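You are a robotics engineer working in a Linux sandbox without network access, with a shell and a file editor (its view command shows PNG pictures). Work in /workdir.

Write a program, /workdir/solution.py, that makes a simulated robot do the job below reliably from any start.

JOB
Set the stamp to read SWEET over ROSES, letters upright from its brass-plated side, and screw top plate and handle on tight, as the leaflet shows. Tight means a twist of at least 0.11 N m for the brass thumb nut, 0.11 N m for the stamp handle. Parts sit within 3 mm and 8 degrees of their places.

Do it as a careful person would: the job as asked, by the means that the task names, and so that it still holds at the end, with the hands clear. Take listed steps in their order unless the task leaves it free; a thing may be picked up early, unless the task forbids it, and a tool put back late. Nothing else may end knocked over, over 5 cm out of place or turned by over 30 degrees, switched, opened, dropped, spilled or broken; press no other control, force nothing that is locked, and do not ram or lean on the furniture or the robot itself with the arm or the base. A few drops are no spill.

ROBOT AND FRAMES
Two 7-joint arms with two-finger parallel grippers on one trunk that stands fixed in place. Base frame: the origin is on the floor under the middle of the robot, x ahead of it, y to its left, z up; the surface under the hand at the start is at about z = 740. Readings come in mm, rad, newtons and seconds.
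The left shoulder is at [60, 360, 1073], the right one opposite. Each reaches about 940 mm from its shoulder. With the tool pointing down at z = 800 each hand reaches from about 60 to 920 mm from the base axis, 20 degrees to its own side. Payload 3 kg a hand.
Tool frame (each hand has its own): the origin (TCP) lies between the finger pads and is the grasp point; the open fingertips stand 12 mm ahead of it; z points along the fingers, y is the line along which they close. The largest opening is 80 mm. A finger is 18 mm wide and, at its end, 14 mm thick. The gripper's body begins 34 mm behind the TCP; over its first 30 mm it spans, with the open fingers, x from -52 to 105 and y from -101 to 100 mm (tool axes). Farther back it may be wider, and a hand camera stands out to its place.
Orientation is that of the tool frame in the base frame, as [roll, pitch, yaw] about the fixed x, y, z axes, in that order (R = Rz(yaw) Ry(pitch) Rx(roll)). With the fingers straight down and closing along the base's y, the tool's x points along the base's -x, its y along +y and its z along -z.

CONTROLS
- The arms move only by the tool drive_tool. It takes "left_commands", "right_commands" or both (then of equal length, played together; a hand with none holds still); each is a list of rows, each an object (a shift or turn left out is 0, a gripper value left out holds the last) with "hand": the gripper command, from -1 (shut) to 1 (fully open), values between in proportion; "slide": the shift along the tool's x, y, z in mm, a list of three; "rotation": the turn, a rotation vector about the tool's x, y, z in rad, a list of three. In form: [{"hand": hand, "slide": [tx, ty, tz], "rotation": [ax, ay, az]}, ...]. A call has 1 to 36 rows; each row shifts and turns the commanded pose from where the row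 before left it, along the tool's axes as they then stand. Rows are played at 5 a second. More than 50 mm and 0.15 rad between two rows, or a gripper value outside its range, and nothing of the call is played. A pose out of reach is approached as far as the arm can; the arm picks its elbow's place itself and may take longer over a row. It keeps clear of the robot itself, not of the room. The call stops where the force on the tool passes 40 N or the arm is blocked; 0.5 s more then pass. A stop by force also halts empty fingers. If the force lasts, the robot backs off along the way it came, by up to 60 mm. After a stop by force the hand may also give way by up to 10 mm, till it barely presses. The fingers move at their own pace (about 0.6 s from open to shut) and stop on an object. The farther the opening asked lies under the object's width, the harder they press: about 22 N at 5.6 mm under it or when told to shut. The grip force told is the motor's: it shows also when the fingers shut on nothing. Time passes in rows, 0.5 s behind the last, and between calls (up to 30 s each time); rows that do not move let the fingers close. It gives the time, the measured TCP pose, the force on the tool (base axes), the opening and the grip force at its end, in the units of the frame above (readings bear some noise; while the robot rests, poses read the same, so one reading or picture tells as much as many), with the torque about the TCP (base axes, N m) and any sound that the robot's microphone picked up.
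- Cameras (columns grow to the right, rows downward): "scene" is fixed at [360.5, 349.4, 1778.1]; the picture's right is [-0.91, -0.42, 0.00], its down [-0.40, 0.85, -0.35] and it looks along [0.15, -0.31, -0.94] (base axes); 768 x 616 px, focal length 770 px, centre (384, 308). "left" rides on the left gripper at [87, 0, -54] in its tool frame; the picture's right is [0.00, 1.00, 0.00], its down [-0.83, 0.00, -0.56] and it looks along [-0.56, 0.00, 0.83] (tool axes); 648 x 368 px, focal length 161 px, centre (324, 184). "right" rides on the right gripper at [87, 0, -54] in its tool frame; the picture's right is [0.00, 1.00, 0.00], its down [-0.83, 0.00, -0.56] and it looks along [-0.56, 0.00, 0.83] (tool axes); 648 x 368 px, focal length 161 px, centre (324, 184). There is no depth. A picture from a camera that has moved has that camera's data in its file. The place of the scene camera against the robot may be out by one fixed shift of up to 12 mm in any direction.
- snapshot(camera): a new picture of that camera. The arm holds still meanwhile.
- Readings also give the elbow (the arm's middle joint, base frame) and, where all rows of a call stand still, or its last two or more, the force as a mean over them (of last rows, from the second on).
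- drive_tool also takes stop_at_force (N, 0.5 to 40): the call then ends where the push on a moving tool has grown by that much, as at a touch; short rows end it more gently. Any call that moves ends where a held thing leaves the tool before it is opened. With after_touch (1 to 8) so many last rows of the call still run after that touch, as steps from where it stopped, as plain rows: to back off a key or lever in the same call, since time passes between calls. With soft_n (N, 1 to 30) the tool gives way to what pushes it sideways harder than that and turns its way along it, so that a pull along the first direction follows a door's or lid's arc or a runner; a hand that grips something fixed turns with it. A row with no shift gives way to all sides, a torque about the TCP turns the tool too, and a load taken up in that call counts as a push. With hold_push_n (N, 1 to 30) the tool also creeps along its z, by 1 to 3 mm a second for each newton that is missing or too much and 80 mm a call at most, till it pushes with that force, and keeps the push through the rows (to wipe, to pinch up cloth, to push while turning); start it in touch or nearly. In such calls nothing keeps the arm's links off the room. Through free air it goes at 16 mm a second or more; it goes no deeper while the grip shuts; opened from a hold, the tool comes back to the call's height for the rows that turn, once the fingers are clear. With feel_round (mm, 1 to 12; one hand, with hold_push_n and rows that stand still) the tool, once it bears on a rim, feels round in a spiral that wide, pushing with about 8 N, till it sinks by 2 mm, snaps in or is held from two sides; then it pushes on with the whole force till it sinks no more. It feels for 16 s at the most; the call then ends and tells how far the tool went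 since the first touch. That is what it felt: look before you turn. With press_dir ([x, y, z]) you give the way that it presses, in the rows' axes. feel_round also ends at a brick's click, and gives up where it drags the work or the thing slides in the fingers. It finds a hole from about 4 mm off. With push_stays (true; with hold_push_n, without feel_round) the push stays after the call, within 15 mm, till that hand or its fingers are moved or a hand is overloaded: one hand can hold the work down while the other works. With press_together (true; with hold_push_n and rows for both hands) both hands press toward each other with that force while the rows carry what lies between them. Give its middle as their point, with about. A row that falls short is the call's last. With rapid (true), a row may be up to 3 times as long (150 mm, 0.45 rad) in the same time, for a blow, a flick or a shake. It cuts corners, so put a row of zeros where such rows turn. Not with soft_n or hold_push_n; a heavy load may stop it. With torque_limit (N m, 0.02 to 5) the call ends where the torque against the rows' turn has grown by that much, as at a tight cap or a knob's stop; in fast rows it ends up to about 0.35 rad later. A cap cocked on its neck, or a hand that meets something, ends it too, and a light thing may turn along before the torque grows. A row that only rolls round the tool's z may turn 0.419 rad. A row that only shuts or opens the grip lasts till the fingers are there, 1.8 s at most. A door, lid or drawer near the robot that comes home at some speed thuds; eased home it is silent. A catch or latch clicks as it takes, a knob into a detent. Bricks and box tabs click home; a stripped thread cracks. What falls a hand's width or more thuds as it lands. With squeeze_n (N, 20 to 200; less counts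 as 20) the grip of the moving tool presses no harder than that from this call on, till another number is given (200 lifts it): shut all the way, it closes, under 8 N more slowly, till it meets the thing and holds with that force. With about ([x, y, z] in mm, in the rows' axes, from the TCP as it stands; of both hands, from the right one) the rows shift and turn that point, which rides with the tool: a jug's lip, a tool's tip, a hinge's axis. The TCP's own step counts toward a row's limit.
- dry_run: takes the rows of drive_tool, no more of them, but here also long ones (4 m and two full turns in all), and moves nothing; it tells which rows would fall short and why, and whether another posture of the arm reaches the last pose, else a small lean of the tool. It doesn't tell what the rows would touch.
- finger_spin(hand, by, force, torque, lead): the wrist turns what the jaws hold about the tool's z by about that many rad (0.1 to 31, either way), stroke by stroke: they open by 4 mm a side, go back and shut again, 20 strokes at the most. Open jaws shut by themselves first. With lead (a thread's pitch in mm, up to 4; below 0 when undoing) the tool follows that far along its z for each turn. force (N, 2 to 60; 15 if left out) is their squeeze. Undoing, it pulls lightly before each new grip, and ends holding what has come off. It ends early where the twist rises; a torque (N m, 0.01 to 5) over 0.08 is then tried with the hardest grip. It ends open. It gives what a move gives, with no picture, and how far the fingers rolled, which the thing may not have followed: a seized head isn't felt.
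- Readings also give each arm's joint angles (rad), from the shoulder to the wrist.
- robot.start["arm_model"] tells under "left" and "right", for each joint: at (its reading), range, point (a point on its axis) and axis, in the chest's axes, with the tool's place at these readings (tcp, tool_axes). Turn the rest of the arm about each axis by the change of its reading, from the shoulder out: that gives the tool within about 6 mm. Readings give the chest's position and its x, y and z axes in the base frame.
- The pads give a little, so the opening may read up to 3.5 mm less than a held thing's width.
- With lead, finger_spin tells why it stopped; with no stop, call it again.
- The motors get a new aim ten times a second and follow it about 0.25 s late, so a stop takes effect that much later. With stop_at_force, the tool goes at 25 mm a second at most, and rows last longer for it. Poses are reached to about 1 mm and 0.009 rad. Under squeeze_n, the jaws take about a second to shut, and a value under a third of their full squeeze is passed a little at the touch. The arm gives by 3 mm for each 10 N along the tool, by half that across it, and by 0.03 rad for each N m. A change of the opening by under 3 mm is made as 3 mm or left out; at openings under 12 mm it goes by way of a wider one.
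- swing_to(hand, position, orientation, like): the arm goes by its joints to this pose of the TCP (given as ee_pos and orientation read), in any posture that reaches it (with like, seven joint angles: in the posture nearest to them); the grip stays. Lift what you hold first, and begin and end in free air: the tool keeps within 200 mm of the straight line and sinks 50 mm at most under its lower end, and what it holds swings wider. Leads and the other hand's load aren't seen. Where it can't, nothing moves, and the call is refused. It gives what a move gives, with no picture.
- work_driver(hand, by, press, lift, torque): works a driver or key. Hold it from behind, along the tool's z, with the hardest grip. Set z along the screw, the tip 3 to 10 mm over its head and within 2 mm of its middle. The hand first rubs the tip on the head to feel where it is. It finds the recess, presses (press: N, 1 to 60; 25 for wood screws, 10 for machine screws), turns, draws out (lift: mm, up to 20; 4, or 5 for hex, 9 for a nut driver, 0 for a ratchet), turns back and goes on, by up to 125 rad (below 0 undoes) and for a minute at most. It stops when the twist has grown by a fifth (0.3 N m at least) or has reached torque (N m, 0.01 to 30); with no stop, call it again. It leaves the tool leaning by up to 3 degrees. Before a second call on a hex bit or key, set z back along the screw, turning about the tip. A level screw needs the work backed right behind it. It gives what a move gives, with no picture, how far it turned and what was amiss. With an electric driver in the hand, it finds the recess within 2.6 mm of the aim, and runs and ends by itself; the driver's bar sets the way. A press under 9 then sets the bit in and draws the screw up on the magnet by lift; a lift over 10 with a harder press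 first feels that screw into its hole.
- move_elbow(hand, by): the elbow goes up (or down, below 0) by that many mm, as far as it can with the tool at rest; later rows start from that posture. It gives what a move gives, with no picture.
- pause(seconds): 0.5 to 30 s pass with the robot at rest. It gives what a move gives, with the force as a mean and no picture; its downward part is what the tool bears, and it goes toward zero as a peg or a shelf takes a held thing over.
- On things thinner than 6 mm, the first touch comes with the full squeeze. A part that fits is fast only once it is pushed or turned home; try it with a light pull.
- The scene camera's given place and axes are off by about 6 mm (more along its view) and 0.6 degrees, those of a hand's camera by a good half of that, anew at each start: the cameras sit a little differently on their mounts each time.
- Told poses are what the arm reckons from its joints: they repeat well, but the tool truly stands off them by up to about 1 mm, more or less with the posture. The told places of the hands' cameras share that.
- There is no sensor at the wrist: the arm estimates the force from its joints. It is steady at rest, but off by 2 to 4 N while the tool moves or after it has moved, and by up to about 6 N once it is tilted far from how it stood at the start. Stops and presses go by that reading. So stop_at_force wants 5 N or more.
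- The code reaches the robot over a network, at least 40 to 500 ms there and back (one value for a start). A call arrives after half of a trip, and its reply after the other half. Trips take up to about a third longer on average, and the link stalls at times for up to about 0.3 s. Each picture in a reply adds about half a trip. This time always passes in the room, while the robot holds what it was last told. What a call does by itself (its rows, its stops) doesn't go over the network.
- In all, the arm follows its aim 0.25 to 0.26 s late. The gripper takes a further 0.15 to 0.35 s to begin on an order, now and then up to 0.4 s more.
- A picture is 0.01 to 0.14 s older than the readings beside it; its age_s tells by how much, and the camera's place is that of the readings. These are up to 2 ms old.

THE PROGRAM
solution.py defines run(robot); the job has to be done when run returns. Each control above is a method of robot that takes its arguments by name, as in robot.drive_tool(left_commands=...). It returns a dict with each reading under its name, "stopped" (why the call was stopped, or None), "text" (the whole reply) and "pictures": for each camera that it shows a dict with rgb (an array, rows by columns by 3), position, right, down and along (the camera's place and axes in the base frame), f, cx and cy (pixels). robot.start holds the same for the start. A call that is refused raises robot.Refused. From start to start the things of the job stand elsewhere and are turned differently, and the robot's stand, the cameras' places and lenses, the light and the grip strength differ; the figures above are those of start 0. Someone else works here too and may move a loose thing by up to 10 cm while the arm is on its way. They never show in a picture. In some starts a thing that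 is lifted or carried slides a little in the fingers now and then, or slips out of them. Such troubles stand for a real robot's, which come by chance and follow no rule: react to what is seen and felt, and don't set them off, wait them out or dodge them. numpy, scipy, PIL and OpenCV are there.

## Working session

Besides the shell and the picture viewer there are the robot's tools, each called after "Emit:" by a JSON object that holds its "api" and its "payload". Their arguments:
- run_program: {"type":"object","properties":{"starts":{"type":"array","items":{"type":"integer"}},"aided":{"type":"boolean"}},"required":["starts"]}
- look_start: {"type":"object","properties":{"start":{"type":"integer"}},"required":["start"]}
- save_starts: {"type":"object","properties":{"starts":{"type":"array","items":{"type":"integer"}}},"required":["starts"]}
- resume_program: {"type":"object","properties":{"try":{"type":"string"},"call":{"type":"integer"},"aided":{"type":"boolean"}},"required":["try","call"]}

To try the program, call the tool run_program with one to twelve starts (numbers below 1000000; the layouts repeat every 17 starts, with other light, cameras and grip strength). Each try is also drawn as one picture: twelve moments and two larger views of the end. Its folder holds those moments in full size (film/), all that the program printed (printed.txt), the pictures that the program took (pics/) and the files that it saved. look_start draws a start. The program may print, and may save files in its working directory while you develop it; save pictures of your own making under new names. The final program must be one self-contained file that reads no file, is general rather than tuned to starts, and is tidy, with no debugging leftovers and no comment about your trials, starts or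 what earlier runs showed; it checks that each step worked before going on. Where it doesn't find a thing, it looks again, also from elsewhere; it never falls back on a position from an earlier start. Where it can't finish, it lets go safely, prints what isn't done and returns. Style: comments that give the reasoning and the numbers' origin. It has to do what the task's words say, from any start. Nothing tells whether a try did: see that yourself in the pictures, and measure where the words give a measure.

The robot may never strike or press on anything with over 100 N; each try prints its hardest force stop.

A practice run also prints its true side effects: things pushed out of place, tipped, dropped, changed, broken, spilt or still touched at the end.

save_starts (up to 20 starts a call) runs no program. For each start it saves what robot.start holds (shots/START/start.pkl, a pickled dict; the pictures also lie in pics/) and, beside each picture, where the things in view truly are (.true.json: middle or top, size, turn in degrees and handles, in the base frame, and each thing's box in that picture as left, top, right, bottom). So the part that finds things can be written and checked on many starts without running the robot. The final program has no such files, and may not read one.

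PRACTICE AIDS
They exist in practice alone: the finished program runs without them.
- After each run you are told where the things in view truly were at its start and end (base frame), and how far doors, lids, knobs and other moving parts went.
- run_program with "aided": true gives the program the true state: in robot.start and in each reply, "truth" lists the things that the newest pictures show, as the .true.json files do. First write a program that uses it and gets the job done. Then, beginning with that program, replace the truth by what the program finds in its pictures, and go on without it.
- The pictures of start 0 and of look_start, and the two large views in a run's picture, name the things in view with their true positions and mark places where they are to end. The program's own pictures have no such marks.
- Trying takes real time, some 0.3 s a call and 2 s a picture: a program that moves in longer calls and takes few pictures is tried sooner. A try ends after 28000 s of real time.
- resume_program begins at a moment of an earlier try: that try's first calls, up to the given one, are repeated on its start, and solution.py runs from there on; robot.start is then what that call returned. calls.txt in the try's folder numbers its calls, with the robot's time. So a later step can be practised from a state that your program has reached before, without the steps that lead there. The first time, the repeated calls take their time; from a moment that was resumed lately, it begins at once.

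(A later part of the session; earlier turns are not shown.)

```bash
cd /workdir && ls -la . src dev && wc -l src/*.py && cat src/a_head.py src/b_geom.py
```

```text
.:
total 64
drwxr-xr-x  9 agent agent  4096 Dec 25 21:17 .
drwxr-xr-x 22 root  root   4096 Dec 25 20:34 ..
drwxr-xr-x  2 agent agent  4096 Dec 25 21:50 dev
drwxr-xr-x  2 agent agent  4096 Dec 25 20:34 pics
drwxr-xr-x 30 agent agent  4096 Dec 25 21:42 runs
drwxr-xr-x 19 agent agent  4096 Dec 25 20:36 shots
-rw-r--r--  1 agent agent 28464 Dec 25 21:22 solution.py
drwxr-xr-x  2 agent agent  4096 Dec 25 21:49 src
drwxr-xr-x  3 agent agent  4096 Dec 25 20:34 start0
drwxr-xr-x  2 agent agent  4096 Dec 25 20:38 viz

dev:
total 8820
drwxr-xr-x 2 agent agent    4096 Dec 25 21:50 .
drwxr-xr-x 9 agent agent    4096 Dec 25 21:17 ..
-rw-r--r-- 1 agent agent    1777 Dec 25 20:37 base0.py
-rw-r--r-- 1 agent agent    2547 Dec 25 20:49 base1.py
-rw-r--r-- 1 agent agent     617 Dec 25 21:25 cache_011_start34.pkl
-rw-r--r-- 1 agent agent     617 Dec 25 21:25 cache_011_start36.pkl
-rw-r--r-- 1 agent agent     617 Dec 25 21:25 cache_011_start39.pkl
-rw-r--r-- 1 agent agent     617 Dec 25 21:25 cache_011_start40.pkl
-rw-r--r-- 1 agent agent     617 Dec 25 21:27 cache_011_start43.pkl
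-rw-r--r-- 1 agent agent     617 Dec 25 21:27 cache_011_start44.pkl
-rw-r--r-- 1 agent agent     617 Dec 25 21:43 cache_012_start37.pkl
-rw-r--r-- 1 agent agent     617 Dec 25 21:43 cache_012_start38.pkl
-rw-r--r-- 1 agent agent     617 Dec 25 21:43 cache_012_start41.pkl
-rw-r--r-- 1 agent agent     617 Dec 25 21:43 cache_012_start42.pkl
-rw-r--r-- 1 agent agent     617 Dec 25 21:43 cache_012_start45.pkl
-rw-r--r-- 1 agent agent     617 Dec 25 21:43 cache_012_start46.pkl
-rw-r--r-- 1 agent agent     617 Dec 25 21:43 cache_012_start47.pkl
-rw-r--r-- 1 agent agent     617 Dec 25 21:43 cache_012_start48.pkl
-rw-r--r-- 1 agent agent     617 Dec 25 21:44 cache_012_start49.pkl
-rw-r--r-- 1 agent agent     617 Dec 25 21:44 cache_012_start50.pkl
-rw-r--r-- 1 agent agent     176 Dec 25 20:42 cal0.npy
-rw-r--r-- 1 agent agent    1006 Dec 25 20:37 e1.py
-rw-r--r-- 1 agent agent    1222 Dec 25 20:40 e2.py
-rw-r--r-- 1 agent agent    1675 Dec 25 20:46 e3.py
-rw-r--r-- 1 agent agent    1827 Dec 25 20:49 e4.py
-rw-r--r-- 1 agent agent    3169 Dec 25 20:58 e5.py
-rw-r--r-- 1 agent agent     817 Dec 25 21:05 e6.py
-rw-r--r-- 1 agent agent    3834 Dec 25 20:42 fit0.py
-rw-r--r-- 1 agent agent    2249 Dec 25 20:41 geo.py
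-rw-r--r-- 1 agent agent     905 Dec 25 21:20 hooks.py
-rw-r--r-- 1 agent agent     818 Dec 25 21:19 lay.py
-rw-r--r-- 1 agent agent 8364086 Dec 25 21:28 letters.pkl
-rw-r--r-- 1 agent agent    3077 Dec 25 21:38 lib.py
-rw-r--r-- 1 agent agent    1434 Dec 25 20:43 m1.py
-rw-r--r-- 1 agent agent     981 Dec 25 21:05 m2.py
-rw-r--r-- 1 agent agent     766 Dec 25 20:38 mont.py
-rw-r--r-- 1 agent agent   81559 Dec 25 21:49 scene_011_start34.pkl
-rw-r--r-- 1 agent agent   85376 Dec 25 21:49 scene_011_start36.pkl
-rw-r--r-- 1 agent agent   84224 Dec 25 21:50 scene_011_start39.pkl
-rw-r--r-- 1 agent agent   84368 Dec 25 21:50 scene_011_start40.pkl
-rw-r--r-- 1 agent agent   81726 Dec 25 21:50 scene_011_start43.pkl
-rw-r--r-- 1 agent agent   81701 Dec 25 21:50 scene_011_start44.pkl
-rw-r--r-- 1 agent agent     749 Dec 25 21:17 t1.py
-rw-r--r-- 1 agent agent    2260 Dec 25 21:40 t2.py
-rw-r--r-- 1 agent agent    3247 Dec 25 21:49 t3.py
-rw-r--r-- 1 agent agent    2904 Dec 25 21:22 x_survey.py

src:
total 76
drwxr-xr-x 2 agent agent  4096 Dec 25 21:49 .
drwxr-xr-x 9 agent agent  4096 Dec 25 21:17 ..
-rw-r--r-- 1 agent agent  2092 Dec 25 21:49 a_head.py
-rw-r--r-- 1 agent agent  5345 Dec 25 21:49 b_geom.py
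-rw-r--r-- 1 agent agent 11061 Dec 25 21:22 c_view.py
-rw-r--r-- 1 agent agent 20870 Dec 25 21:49 d_parts.py
-rw-r--r-- 1 agent agent  6587 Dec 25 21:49 e_arm.py
-rw-r--r-- 1 agent agent 11203 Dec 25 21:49 f_plan.py
   44 src/a_head.py
  144 src/b_geom.py
  217 src/c_view.py
  405 src/d_parts.py
  129 src/e_arm.py
  225 src/f_plan.py
 1164 total
"""Set the title stamp to SWEET over ROSES and screw its plate and handle on.

Plan
  1. Find the project board and calibrate both hand cameras on its racks.
  2. Survey the table for the loose parts.
  3. Follow the leaflet: far row, near row, top plate, thumb nuts, handle.

Each part is looked at again right before it is gripped, measured in the fingers and
checked in its place. A part that lies on its side is first stood up, and one that
cannot go to its place in one grip is first set down nearer. After any mishap the part
is searched for anew and the step is repeated.

Units are mm, rad, N and N m. A pose is a 4 x 4 matrix.
"""
from dataclasses import dataclass
from functools import lru_cache
from itertools import product

import cv2
import numpy as np
from scipy import ndimage, optimize
from scipy.spatial.transform import Rotation

# --------------------------------------------------------------------------------------
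# Dimensions, measured in calibrated hand-camera pictures. The kit's frame lies on the
# table under the holder's middle; x points away from the brass plate, y to the left.
# --------------------------------------------------------------------------------------
TABLE_Z = 740.0                     # from the task; refined by the calibration
BOARD_TOP, RACK_TOP, REST_TOP = 9.0, 16.0, 17.0
DECK_TOP = 27.0                     # the holder's face with the pockets
POST_TOP = 43.0                     # its two posts, level with the seated letters
STUD_TOP, STUD_Y, STUD_RADIUS = 56.0, 67.0, 2.5
POCKET, POCKET_PITCH, ROW_X = 16.0, 22.0, 17.0
RACK_HOLE = 16.5
RACK_HOLES = [(x, side * 187.0 + y) for side in (1, -1)
              for x, y in ((20, -52), (20, 0), (20, 52), (-40, -26), (-40, 26))]
REST_X = -125.0                     # middle of the two rests that carry the plate

HEAD, STEM, RUBBER = 19.0, 15.0, 13.0           # widths of a letter block's three steps
BLOCK_HEIGHT, HEAD_FOOT, STEM_FOOT = 32.0, 16.0, 3.0
PLATE_WIDTH, PLATE_LENGTH, PLATE_THICK, PLATE_STUD = 58.0, 152.0, 6.0, 8.0

WORDS = ("SWEET", "ROSES")          # far row, near row


class Mishap(Exception):
    """A step went wrong in a way that a fresh attempt may mend."""


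# --------------------------------------------------------------------------------------
# Geometry
# --------------------------------------------------------------------------------------
def rot(axis, angle):
    return Rotation.from_euler(axis, angle).as_matrix()


def make_pose(origin=(0, 0, 0), axes=np.eye(3)):
    pose = np.eye(4)
    pose[:3, :3], pose[:3, 3] = axes, origin
    return pose


def flat_pose(x, y, z, yaw):
    return make_pose((x, y, z), rot("z", yaw))


def small_pose(six):
    """The pose of a shift (first three numbers) and a rotation vector (last three)."""
    return make_pose(six[:3], Rotation.from_rotvec(six[3:]).as_matrix())


def carry(pose, points):
    return np.asarray(points, float) @ pose[:3, :3].T + pose[:3, 3]


def yaw_of(pose):
    return float(np.arctan2(pose[1, 0], pose[0, 0]))


def wrap(angle):
    return (angle + np.pi) % (2 * np.pi) - np.pi


def unit(v):
    return v / np.maximum(np.linalg.norm(v, axis=-1, keepdims=True), 1e-9)


inv = np.linalg.inv
UP = np.array([0.0, 0.0, 1.0])


@dataclass
class Box:
    """A cuboid, by its least and greatest corner in the frame of a pose."""
    low: tuple
    high: tuple
    pose: np.ndarray = None

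    def __post_init__(self):
        self.low, self.high = np.array(self.low, float), np.array(self.high, float)
        self.pose = np.eye(4) if self.pose is None else self.pose

    def moved(self, pose):
        return Box(self.low, self.high, pose @ self.pose)

    def corners(self):
        return carry(self.pose, list(product(*zip(self.low, self.high))))

    def distance(self, points):
        """Distance of each point from the surface, below zero inside."""
        local = carry(inv(self.pose), points)
        out = np.maximum(self.low - local, local - self.high)
        return np.linalg.norm(np.maximum(out, 0), axis=-1) + np.minimum(out.max(-1), 0)

    def crossing(self, starts, ends, grow=0.0):
        """The share of each line's length at which it enters; infinite if it misses."""
        back = inv(self.pose)
        start = carry(back, starts)
        way = carry(back, ends) - start
        way[np.abs(way) < 1e-9] = 1e-9
        a, b = (self.low - grow - start) / way, (self.high + grow - start) / way
        enter, leave = np.minimum(a, b).max(-1), np.maximum(a, b).min(-1)
        return np.where((enter < leave) & (leave > 0), enter, np.inf)

    def surface(self, spacing):
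        """Points all over its faces."""
        ticks = [np.linspace(a, b, int(np.ceil((b - a) / spacing)) + 1)
                 for a, b in zip(self.low, self.high)]
        grid = np.stack(np.meshgrid(*ticks), -1).reshape(-1, 3)
        return carry(self.pose, grid[((grid == self.low) | (grid == self.high)).any(1)])


def slab(x, y, size_x, size_y, bottom, top):
    return Box((x - size_x / 2, y - size_y / 2, bottom), (x + size_x / 2, y + size_y / 2, top))


BOARD = slab(-55, 0, 260, 600, 0, BOARD_TOP)
RACKS = [slab(-10, side * 187, 100, 144, 0, RACK_TOP) for side in (1, -1)]
RESTS = [slab(REST_X, side * 33, 36, 10, 0, REST_TOP) for side in (1, -1)]
CRADLE = slab(0, 0, 86, 166, 0, RACK_TOP)       # the corner stops round the holder
DECK = slab(0, 0, 72, 152, BOARD_TOP, DECK_TOP)
POSTS = [slab(0, side * STUD_Y, 32, 16, DECK_TOP, POST_TOP) for side in (1, -1)]
STUDS = [slab(0, side * STUD_Y, 5, 5, POST_TOP, STUD_TOP) for side in (1, -1)]
POCKETS = [(x, (2 - k) * POCKET_PITCH) for x in (ROW_X, -ROW_X) for k in range(5)]
BLOCK = [slab(0, 0, HEAD, HEAD, HEAD_FOOT, BLOCK_HEIGHT),
         slab(0, 0, STEM, STEM, STEM_FOOT, HEAD_FOOT),
         slab(0, 0, RUBBER, RUBBER, 0, STEM_FOOT)]


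def hand_boxes(opening):
    """The gripper in its tool frame: the task's figures, refined from pictures of it."""
    boxes = [Box((-21, -102, -70), (21, 102, -34)),             # body
             Box((-32, -102, -125), (32, 102, -70)),
             Box((-52, -18, -90), (-28, 18, -40)),              # the box on its back
             Box((-18, -15, -24), (18, 15, 0), make_pose((83, 0, -52), rot("y", -0.6))),
             Box((20, -8, -104), (90, 8, -72)),                 # camera, above, and its stalk
             Box((-60, -60, -280), (60, 60, -125))]             # wrist
    for side in (1, -1):
        for inner, outer, half, low, high in ((0, 14, 9, -8, 12), (3, 21, 10, -21, -8),
                                              (6, 28, 11, -34, -21)):
            a, b = sorted((side * (opening / 2 + inner), side * (opening / 2 + outer)))
            boxes.append(Box((-half, a, low), (half, b, high)))
    return boxes


DOWN = np.diag([-1.0, 1.0, -1.0])


def tool_pose(position, yaw=0.0, lean=0.0):
    """Fingers down, closing along a level line. At yaw 0 the camera is on the robot's
    side. A lean above 0 turns the tool about the closing line and lifts the camera."""
    return make_pose(position, rot("z", yaw) @ DOWN @ rot("y", lean))


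def tool_angles(tool):
    """Yaw and lean of a tool pose."""
    yaw = np.arctan2(-tool[0, 1], tool[1, 1])
    along = DOWN @ rot("z", -yaw) @ tool[:3, 2]
    return float(yaw), float(np.arctan2(along[0], along[2]))


def shifted(pose, shift):
    return make_pose(pose[:3, 3] + shift, pose[:3, :3])


def at_height(pose, z):
    return shifted(pose, UP * (z - pose[2, 3]))
```

```bash
cd /workdir && cat src/c_view.py src/e_arm.py
```

```text
# --------------------------------------------------------------------------------------
# Pictures and model fitting
# --------------------------------------------------------------------------------------
class View:
    """A hand camera's picture, with the tool's pose and opening when it was taken."""

    def __init__(self, picture, tool, opening, mount):
        self.rgb = picture["rgb"]
        u, _, vt = np.linalg.svd(np.array([picture[k] for k in ("right", "down", "along")]).T)
        self.told = make_pose(picture["position"], u @ vt)
        self.focal = picture["f"]
        self.centre = np.array([picture["cx"], picture["cy"]]) - 0.5    # of pixel indices
        self.tool, self.opening = tool, opening
        self.set_mount(mount)
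        self.free = self.outside([box.moved(tool) for box in hand_boxes(opening)], 3)

    def set_mount(self, mount):
        """Correct the told camera pose by how the camera really sits on its mount."""
        self.camera = self.told @ small_pose(mount)
        self.eye = self.camera[:3, 3]

    def depth(self, points):
        return (np.asarray(points) - self.eye) @ self.camera[:3, 2]

    def project(self, points):
        local = (np.asarray(points) - self.eye) @ self.camera[:3, :3]
        return local[..., :2] / np.maximum(local[..., 2:], 1e-3) * self.focal + self.centre

    def on_level(self, pixels, z):
        """Where the pixels' lines of sight meet the level plane at height z."""
        flat = (np.asarray(pixels, float) - self.centre) / self.focal
        way = np.concatenate([flat, np.ones_like(flat[..., :1])], -1) @ self.camera[:3, :3].T
        return self.eye + way * (z - self.eye[2]) / way[..., 2:]

    def outside(self, boxes, margin):
        """A mask of the pixels that lie at least margin pixels off all these boxes."""
        covered = np.zeros(self.rgb.shape[:2], np.uint8)
        for box in boxes:
            points = box.corners()
            if self.depth(points).min() < 15:           # cut off what is behind the lens
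                points = box.surface(12)
                points = points[self.depth(points) >= 15]
            if len(points):
                hull = cv2.convexHull(np.round(self.project(points)).astype(np.int32))
                cv2.fillConvexPoly(covered, hull, 1)
        return 1 - cv2.dilate(covered, np.ones((2 * margin + 1,) * 2, np.uint8))

    def sees(self, points, mask=None):
        """Whether each point falls in the picture and clear of the hand itself."""
        pixels = self.project(points)
        inside = ((pixels > 2) & (pixels < np.array(self.rgb.shape[1::-1]) - 3)).all(-1)
        mask = self.free if mask is None else mask
        return inside & (sample(mask, pixels, cv2.INTER_NEAREST) > 0)


def sample(image, pixels, method=cv2.INTER_LINEAR):
    """The image's values at an array of pixel places of any shape."""
    flat = np.clip(pixels.reshape(-1, 2), -9999, 9999).astype(np.float32)
    count, width = len(flat), 1024                      # remap wants a bounded 2-D map
    grid = np.zeros(((count // width + 1) * width, 2), np.float32)
    grid[:count] = flat
    values = cv2.remap(image, grid.reshape(-1, width, 2), None, method,
                       borderMode=cv2.BORDER_REPLICATE)
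    return values.reshape((-1,) + image.shape[2:])[:count].reshape(pixels.shape[:-1] + image.shape[2:])


def level_grid(centre, half_x, half_y, step):
    """Points on the level plane through centre; rows run along x, columns along y."""
    xs, ys = (np.arange(-int(half / step), int(half / step) + 1) * step for half in (half_x, half_y))
    return np.stack(np.meshgrid(xs, ys, [0.0], indexing="ij"), -1)[:, :, 0] + centre


def rim(x, y, z, size_x, size_y, bright_inside, spacing=3.0):
    """Edge samples round a level rectangle, as rows of point, tangent, way to the dark."""
    rows = []
    for axis, side in product((0, 1), (1, -1)):
        out, along = np.eye(3)[axis] * side, np.eye(3)[1 - axis]
        reach, length = (size_x, size_y)[axis] / 2, (size_y, size_x)[axis] - 3.0
        for t in np.linspace(-length / 2, length / 2, int(length / spacing) + 1):
            rows.append([(x, y, z) + out * reach + along * t, along, out if bright_inside else -out])
    return np.array(rows)


def edge_frames(view, pose, edges):
    """Pixels of posed edge samples, and unit normals in the picture toward the dark side."""
    points = carry(pose, edges[:, 0])
    pixels = view.project(points)
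    along, dark = (view.project(points + 0.1 * edges[:, k] @ pose[:3, :3].T) - pixels for k in (1, 2))
    normal = unit(along)[:, ::-1] * (1, -1)
    return pixels, normal * np.where((normal * dark).sum(1) < 0, -1, 1)[:, None]


def edge_slopes(image, pixels, normals, reach):
    """How steeply the image falls along each normal, in quarter pixels out to +-reach."""
    steps = np.arange(-reach - 1, reach + 1.1, 0.25)
    lines = pixels[:, None] + normals[:, None] * steps[:, None]
    beside = normals[:, None, ::-1] * (0.7, -0.7)
    profile = sum(sample(image, lines + k * beside) for k in (-1, 0, 1)) / 3
    slope = -4 * ndimage.gaussian_filter1d(profile, 2.0, axis=1, order=1)
    return steps[4:-4], slope[:, 4:-4]


def find_edges(image, pixels, normals, reach, least):
    """The steepest fall near each pixel: its place, and whether there is a clear one."""
    steps, slope = edge_slopes(image, pixels, normals, reach)
    if slope.ndim == 3:                                 # colours: a change either way counts
        slope = np.linalg.norm(slope, axis=2)
    best = (slope * (1 - 0.3 * (steps / reach) ** 2)).argmax(1)
    inner, rows = np.clip(best, 1, len(steps) - 2), np.arange(len(pixels))
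    before, peak, after = (slope[rows, inner + k] for k in (-1, 0, 1))
    between = np.clip(0.5 * (before - after) / np.minimum(before - 2 * peak + after, -1e-6), -2, 2)
    return pixels + normals * (steps[inner] + between / 4)[:, None], (best == inner) & (peak > least)


def fit_edges(place, spread, sights, reaches=(4, 2.5, 1.5)):
    """Fit parameters so that a model's edges fall on those in the pictures.

    place(x) gives the model's pose for the parameters x, which start at zero and have
    the prior deviations spread. sights(pose) lists, for each picture, the view, the
    image to search, the least slope that counts and the edge samples that it shows.
    Returns the parameters and the share of the samples that agree with them.
    """
    spread = np.array(spread, float)
    x, share = np.zeros(len(spread)), 0.0
    for reach in reaches:
        found, total = [], 0
        for view, image, least, edges in sights(place(x)):
            if len(edges):
                pixels, normals = edge_frames(view, place(x), edges)
                spots, clear = find_edges(image, pixels, normals, reach, least)
                found.append((view, edges[clear, 0], spots[clear], normals[clear]))
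                total += len(edges)
        if sum(len(points) for _, points, _, _ in found) < 8:
            return x, 0.0

        def misfit(x):
            pose = place(x)
            return np.concatenate([((view.project(carry(pose, points)) - spots) * normals).sum(1)
                                   for view, points, spots, normals in found])

        for _ in range(4):
            error = misfit(x)
            slopes = np.array([(misfit(x + step) - error) / step.sum()
                               for step in np.diag(spread * 1e-3)]).T
            # Cauchy weights. Neighbouring samples err together, so each counts as one of 1 px.
            weighted = slopes.T / (1 + (error / (0.25 * reach)) ** 2)
            x = x - np.linalg.solve(weighted @ slopes + np.diag(spread ** -2.0),
                                    weighted @ error + x / spread ** 2)
        share = float((np.abs(misfit(x)) < 0.8).sum() / total)
    return x, share


RACK_EDGES = np.vstack([rim(-10, side * 187, RACK_TOP, 100, 144, True, 5) for side in (1, -1)]
                       + [rim(x, y, RACK_TOP, RACK_HOLE, RACK_HOLE, False) for x, y in RACK_HOLES])


def red_of(view):
    return view.rgb[..., 0].astype(np.float32)


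def rack_sights(views, kit):
    """The racks' edges, pale on the dark board, where the pictures show them large enough."""
    points = carry(kit, RACK_EDGES[:, 0])
    for view in views:
        shown = view.sees(points) & (np.linalg.norm(points - view.eye, axis=1) < 480)
        yield view, red_of(view), 5.0, RACK_EDGES[shown]


def find_kit(views):
    """The kit's frame, by its two pale racks on the dark board; None if it isn't seen."""
    step = 5.0
    grid = level_grid((620, 0, TABLE_Z + RACK_TOP), 620, 760, step)
    total, weights = np.zeros((2,) + grid.shape[:2], np.float32)
    for view in views:
        colour = sample(view.rgb, view.project(grid)).astype(np.float32)
        weight = view.sees(grid) / np.linalg.norm(grid - view.eye, axis=-1) ** 4
        total += weight * np.clip(colour[..., 0] - colour[..., 2], 0, 110)
        weights += weight
    warmth = total / np.maximum(weights, 1e-20)
    patch, matches = level_grid((0, 0, 5), 350, 350, step), []
    for yaw in np.radians(np.arange(-180, 180, 3)):
        local = patch @ rot("z", yaw)
        board = BOARD.distance(local) < 0
        racks = np.any([rack.distance(local) < 0 for rack in RACKS], 0)
        pattern = np.where(board, racks + 0.5 * (DECK.distance(local + 10 * UP) < 0), 0)
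        pattern = np.where(board, pattern - pattern[board].mean(), 0).astype(np.float32)
        sums = [cv2.filter2D(image, -1, kernel.astype(np.float32), borderType=cv2.BORDER_CONSTANT)
                for image, kernel in ((warmth, pattern), (warmth, board), (warmth ** 2, board))]
        variance = np.maximum(sums[2] - sums[1] ** 2 / board.sum(), 25.0 * board.sum())
        score = sums[0] / np.sqrt(variance * (pattern ** 2).sum())
        x, y, _ = grid[np.unravel_index(score.argmax(), score.shape)]
        matches.append((score.max(), yaw, flat_pose(x, y, TABLE_Z, yaw)))
    # The outline is nearly the same after half a turn; the racks' holes decide.
    _, best_yaw, _ = max(matches, key=lambda m: m[0])
    fits = []
    for turn in (0, np.pi):
        guess = max((m for m in matches if abs(wrap(m[1] - best_yaw - turn)) < 0.2), key=lambda m: m[0])[2]
        x, share = fit_edges(lambda x: guess @ flat_pose(*x), (15, 15, 4, 0.05),
                             lambda kit: rack_sights(views, kit), (6, 5, 4, 3, 2))
        fits.append((share, guess @ flat_pose(*x)))
    share, kit = max(fits, key=lambda fit: fit[0])
    return kit if share > 0.3 else None


def calibrate(views, kit):
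    """Fit one camera's mount and the kit's frame to views of the racks from many sides."""
    def place(x):
        for view in views:
            view.set_mount(x[4:])
        return kit @ flat_pose(*x[:4])

    # The mount's deviations are the task's: about 3 mm and 0.3 degrees.
    x, share = fit_edges(place, (8, 8, 3, 0.03, 4, 4, 4, 0.007, 0.007, 0.007),
                         lambda pose: rack_sights(views, pose), (8, 6, 4, 3, 2, 1.5))
    return x[4:], place(x), share


# --------------------------------------------------------------------------------------
# The arms
# --------------------------------------------------------------------------------------
class Arm:
    """One arm with its gripper and camera. Both arms share the latest readings."""

    def __init__(self, robot, name, readings):
        self.robot, self.name, self.readings = robot, name, readings
        self.side = 1 if name == "left" else -1
        self.mount = np.zeros(6)        # how its camera sits off the told place
        self.kit = None                 # the kit's frame as this arm reckons it
        self.failures = []              # tool poses at which a grip went wrong
        model = robot.start["arm_model"][name]
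        joints = np.array(model["point"])
        self.shoulder = joints[0] + robot.start["chest position"]
        self.upper = np.linalg.norm(joints[3] - joints[0])
        self.fore = np.linalg.norm(joints[4] - joints[3])
        self.fore_bend = np.arccos(abs(unit(joints[4] - joints[3]) @ model["axis"][4]))
        to_tool = (model["tcp"] - joints[5]) @ np.array(model["tool_axes"]).T
        self.hand_length, self.hand_offset = abs(to_tool[2]), np.hypot(*to_tool[:2])
        self.roll_range = model["range"][6]

    @property
    def tool(self):
        return make_pose(self.readings[self.name + "_ee_pos"],
                         rot("xyz", self.readings[self.name + "_orientation"]))

    @property
    def opening(self):
        return self.readings[self.name + "_width"]

    def heading(self, position):
        return np.arctan2(*(position - self.shoulder)[1::-1])

    def unwound(self, tool):
        """The tool's yaw, counted so that the wrist need not pass its end stops."""
        middle = self.heading(tool[:3, 3]) + self.side * np.mean(self.roll_range)
        return middle + wrap(tool_angles(tool)[0] - middle)

    def strain(self, tool):
        """How awkward a pose is for the arm with its elbow up; infinite if out of reach."""
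        position, along = tool[:3, 3], tool[:3, 2]
        forearm = np.append((position - self.shoulder)[:2], 0.0)
        for _ in range(4):      # the wrist sits off the tool's axis, toward the forearm
            offset = unit(forearm - (forearm @ along) * along)
            to_wrist = position - self.hand_length * along - self.hand_offset * offset - self.shoulder
            span = np.linalg.norm(to_wrist)
            at_wrist = np.arccos(np.clip((span ** 2 + self.fore ** 2 - self.upper ** 2)
                                         / (2 * span * self.fore), -1, 1))
            pitch = np.arcsin(to_wrist[2] / span) - at_wrist - self.fore_bend
            level = unit(to_wrist * (1, 1, 0))
            forearm = level * np.cos(pitch) + UP * np.sin(pitch)
        bend = np.arccos(np.clip(forearm @ along, -1, 1))
        twist = np.arccos(np.clip(unit(np.cross(forearm, along)) @ np.cross(UP, level), -1, 1))
        roll = self.side * np.arctan2(-offset @ tool[:3, 1], -offset @ tool[:3, 0])
        roll = abs(wrap(roll - np.mean(self.roll_range))) - np.ptp(self.roll_range) / 2
        slack = self.upper + self.fore - span
        # Keep off the stretched elbow, the straight wrist and the end stops.
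        if slack < 8 or span < 250 or bend < 0.2 or twist > 2.0 or roll > -0.15:
            return np.inf
        return 10 / slack + 0.1 / bend + 0.3 * twist ** 2 - 0.1 / roll

    def grudge(self, tool):
        """An extra cost for a grip like those that have failed, so that another is tried."""
        return 1.5 * sum(np.linalg.norm((tool - failed)[:3, 3]) < 15 and np.abs(tool - failed)[:3, :3].max() < 0.1
                         for failed in self.failures)

    def between(self, start, goal, step, turn=0.14):
        """Poses along the straight line to goal, the wrist turning the way that it can."""
        a, b = (np.r_[pose[:3, 3], self.unwound(pose), tool_angles(pose)[1]] for pose in (start, goal))
        count = int(max(np.linalg.norm((b - a)[:3]) / step, np.linalg.norm((b - a)[3:]) / turn)) + 1
        return [tool_pose(c[:3], *c[3:]) for c in np.linspace(a, b, count + 1)[1:-1]] + [goal]

    def note(self, reply):
        self.readings.update(reply)
        return reply["stopped"]

    def play(self, poses, opening=None, **options):
        """Drive through the poses; returns why the arm stopped short, or None."""
        while poses:
            rows, last = [], self.tool
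            for pose in poses[:36]:
                step, last = inv(last) @ pose, pose
                rows.append({"slide": step[:3, 3].tolist(),
                             "rotation": Rotation.from_matrix(step[:3, :3]).as_rotvec().tolist()})
            if opening is not None:
                rows[0]["hand"] = opening / 40 - 1
            stopped = self.note(self.robot.drive_tool(**{self.name + "_commands": rows}, **options))
            if stopped:
                return stopped
            poses = poses[36:]
            if poses:           # go on from where the arm really got
                poses = self.between(self.tool, poses[0], 45) + poses[1:]
        return None

    def move(self, *goals, step=40.0, opening=None):
        """Move through free air along straight lines."""
        for attempt in range(2):
            poses, last = [], self.tool
            for goal in goals:
                poses, last = poses + self.between(last, goal, step), goal
            stopped = self.play(poses, opening)
            if stopped:
                raise Mishap(f"the {self.name} arm was stopped: {stopped}")
            miss = inv(goals[-1]) @ self.tool
            if np.linalg.norm(miss[:3, 3]) < 4 and Rotation.from_matrix(miss[:3, :3]).magnitude() < 0.04:
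                return
            goals = goals[-1:]
        raise Mishap(f"the {self.name} arm fell short")

    def feel(self, goal, step=1.5, force=6.0):
        """Creep toward goal; returns whether something was touched on the way."""
        return self.play(self.between(self.tool, goal, step), stop_at_force=force) is not None

    def settle(self, goal, tolerance=0.3, tries=3):
        """The joints stick by about half a millimetre: nudge until the error is small."""
        for _ in range(tries):
            if np.linalg.norm((self.tool - goal)[:2, 3]) < tolerance:
                break
            self.play([goal])

    def set_opening(self, opening):
        return self.play([self.tool], opening)

    def look(self):
        picture = self.robot.snapshot(camera=self.name)["pictures"][self.name]
        return View(picture, self.tool, self.opening, self.mount)
```

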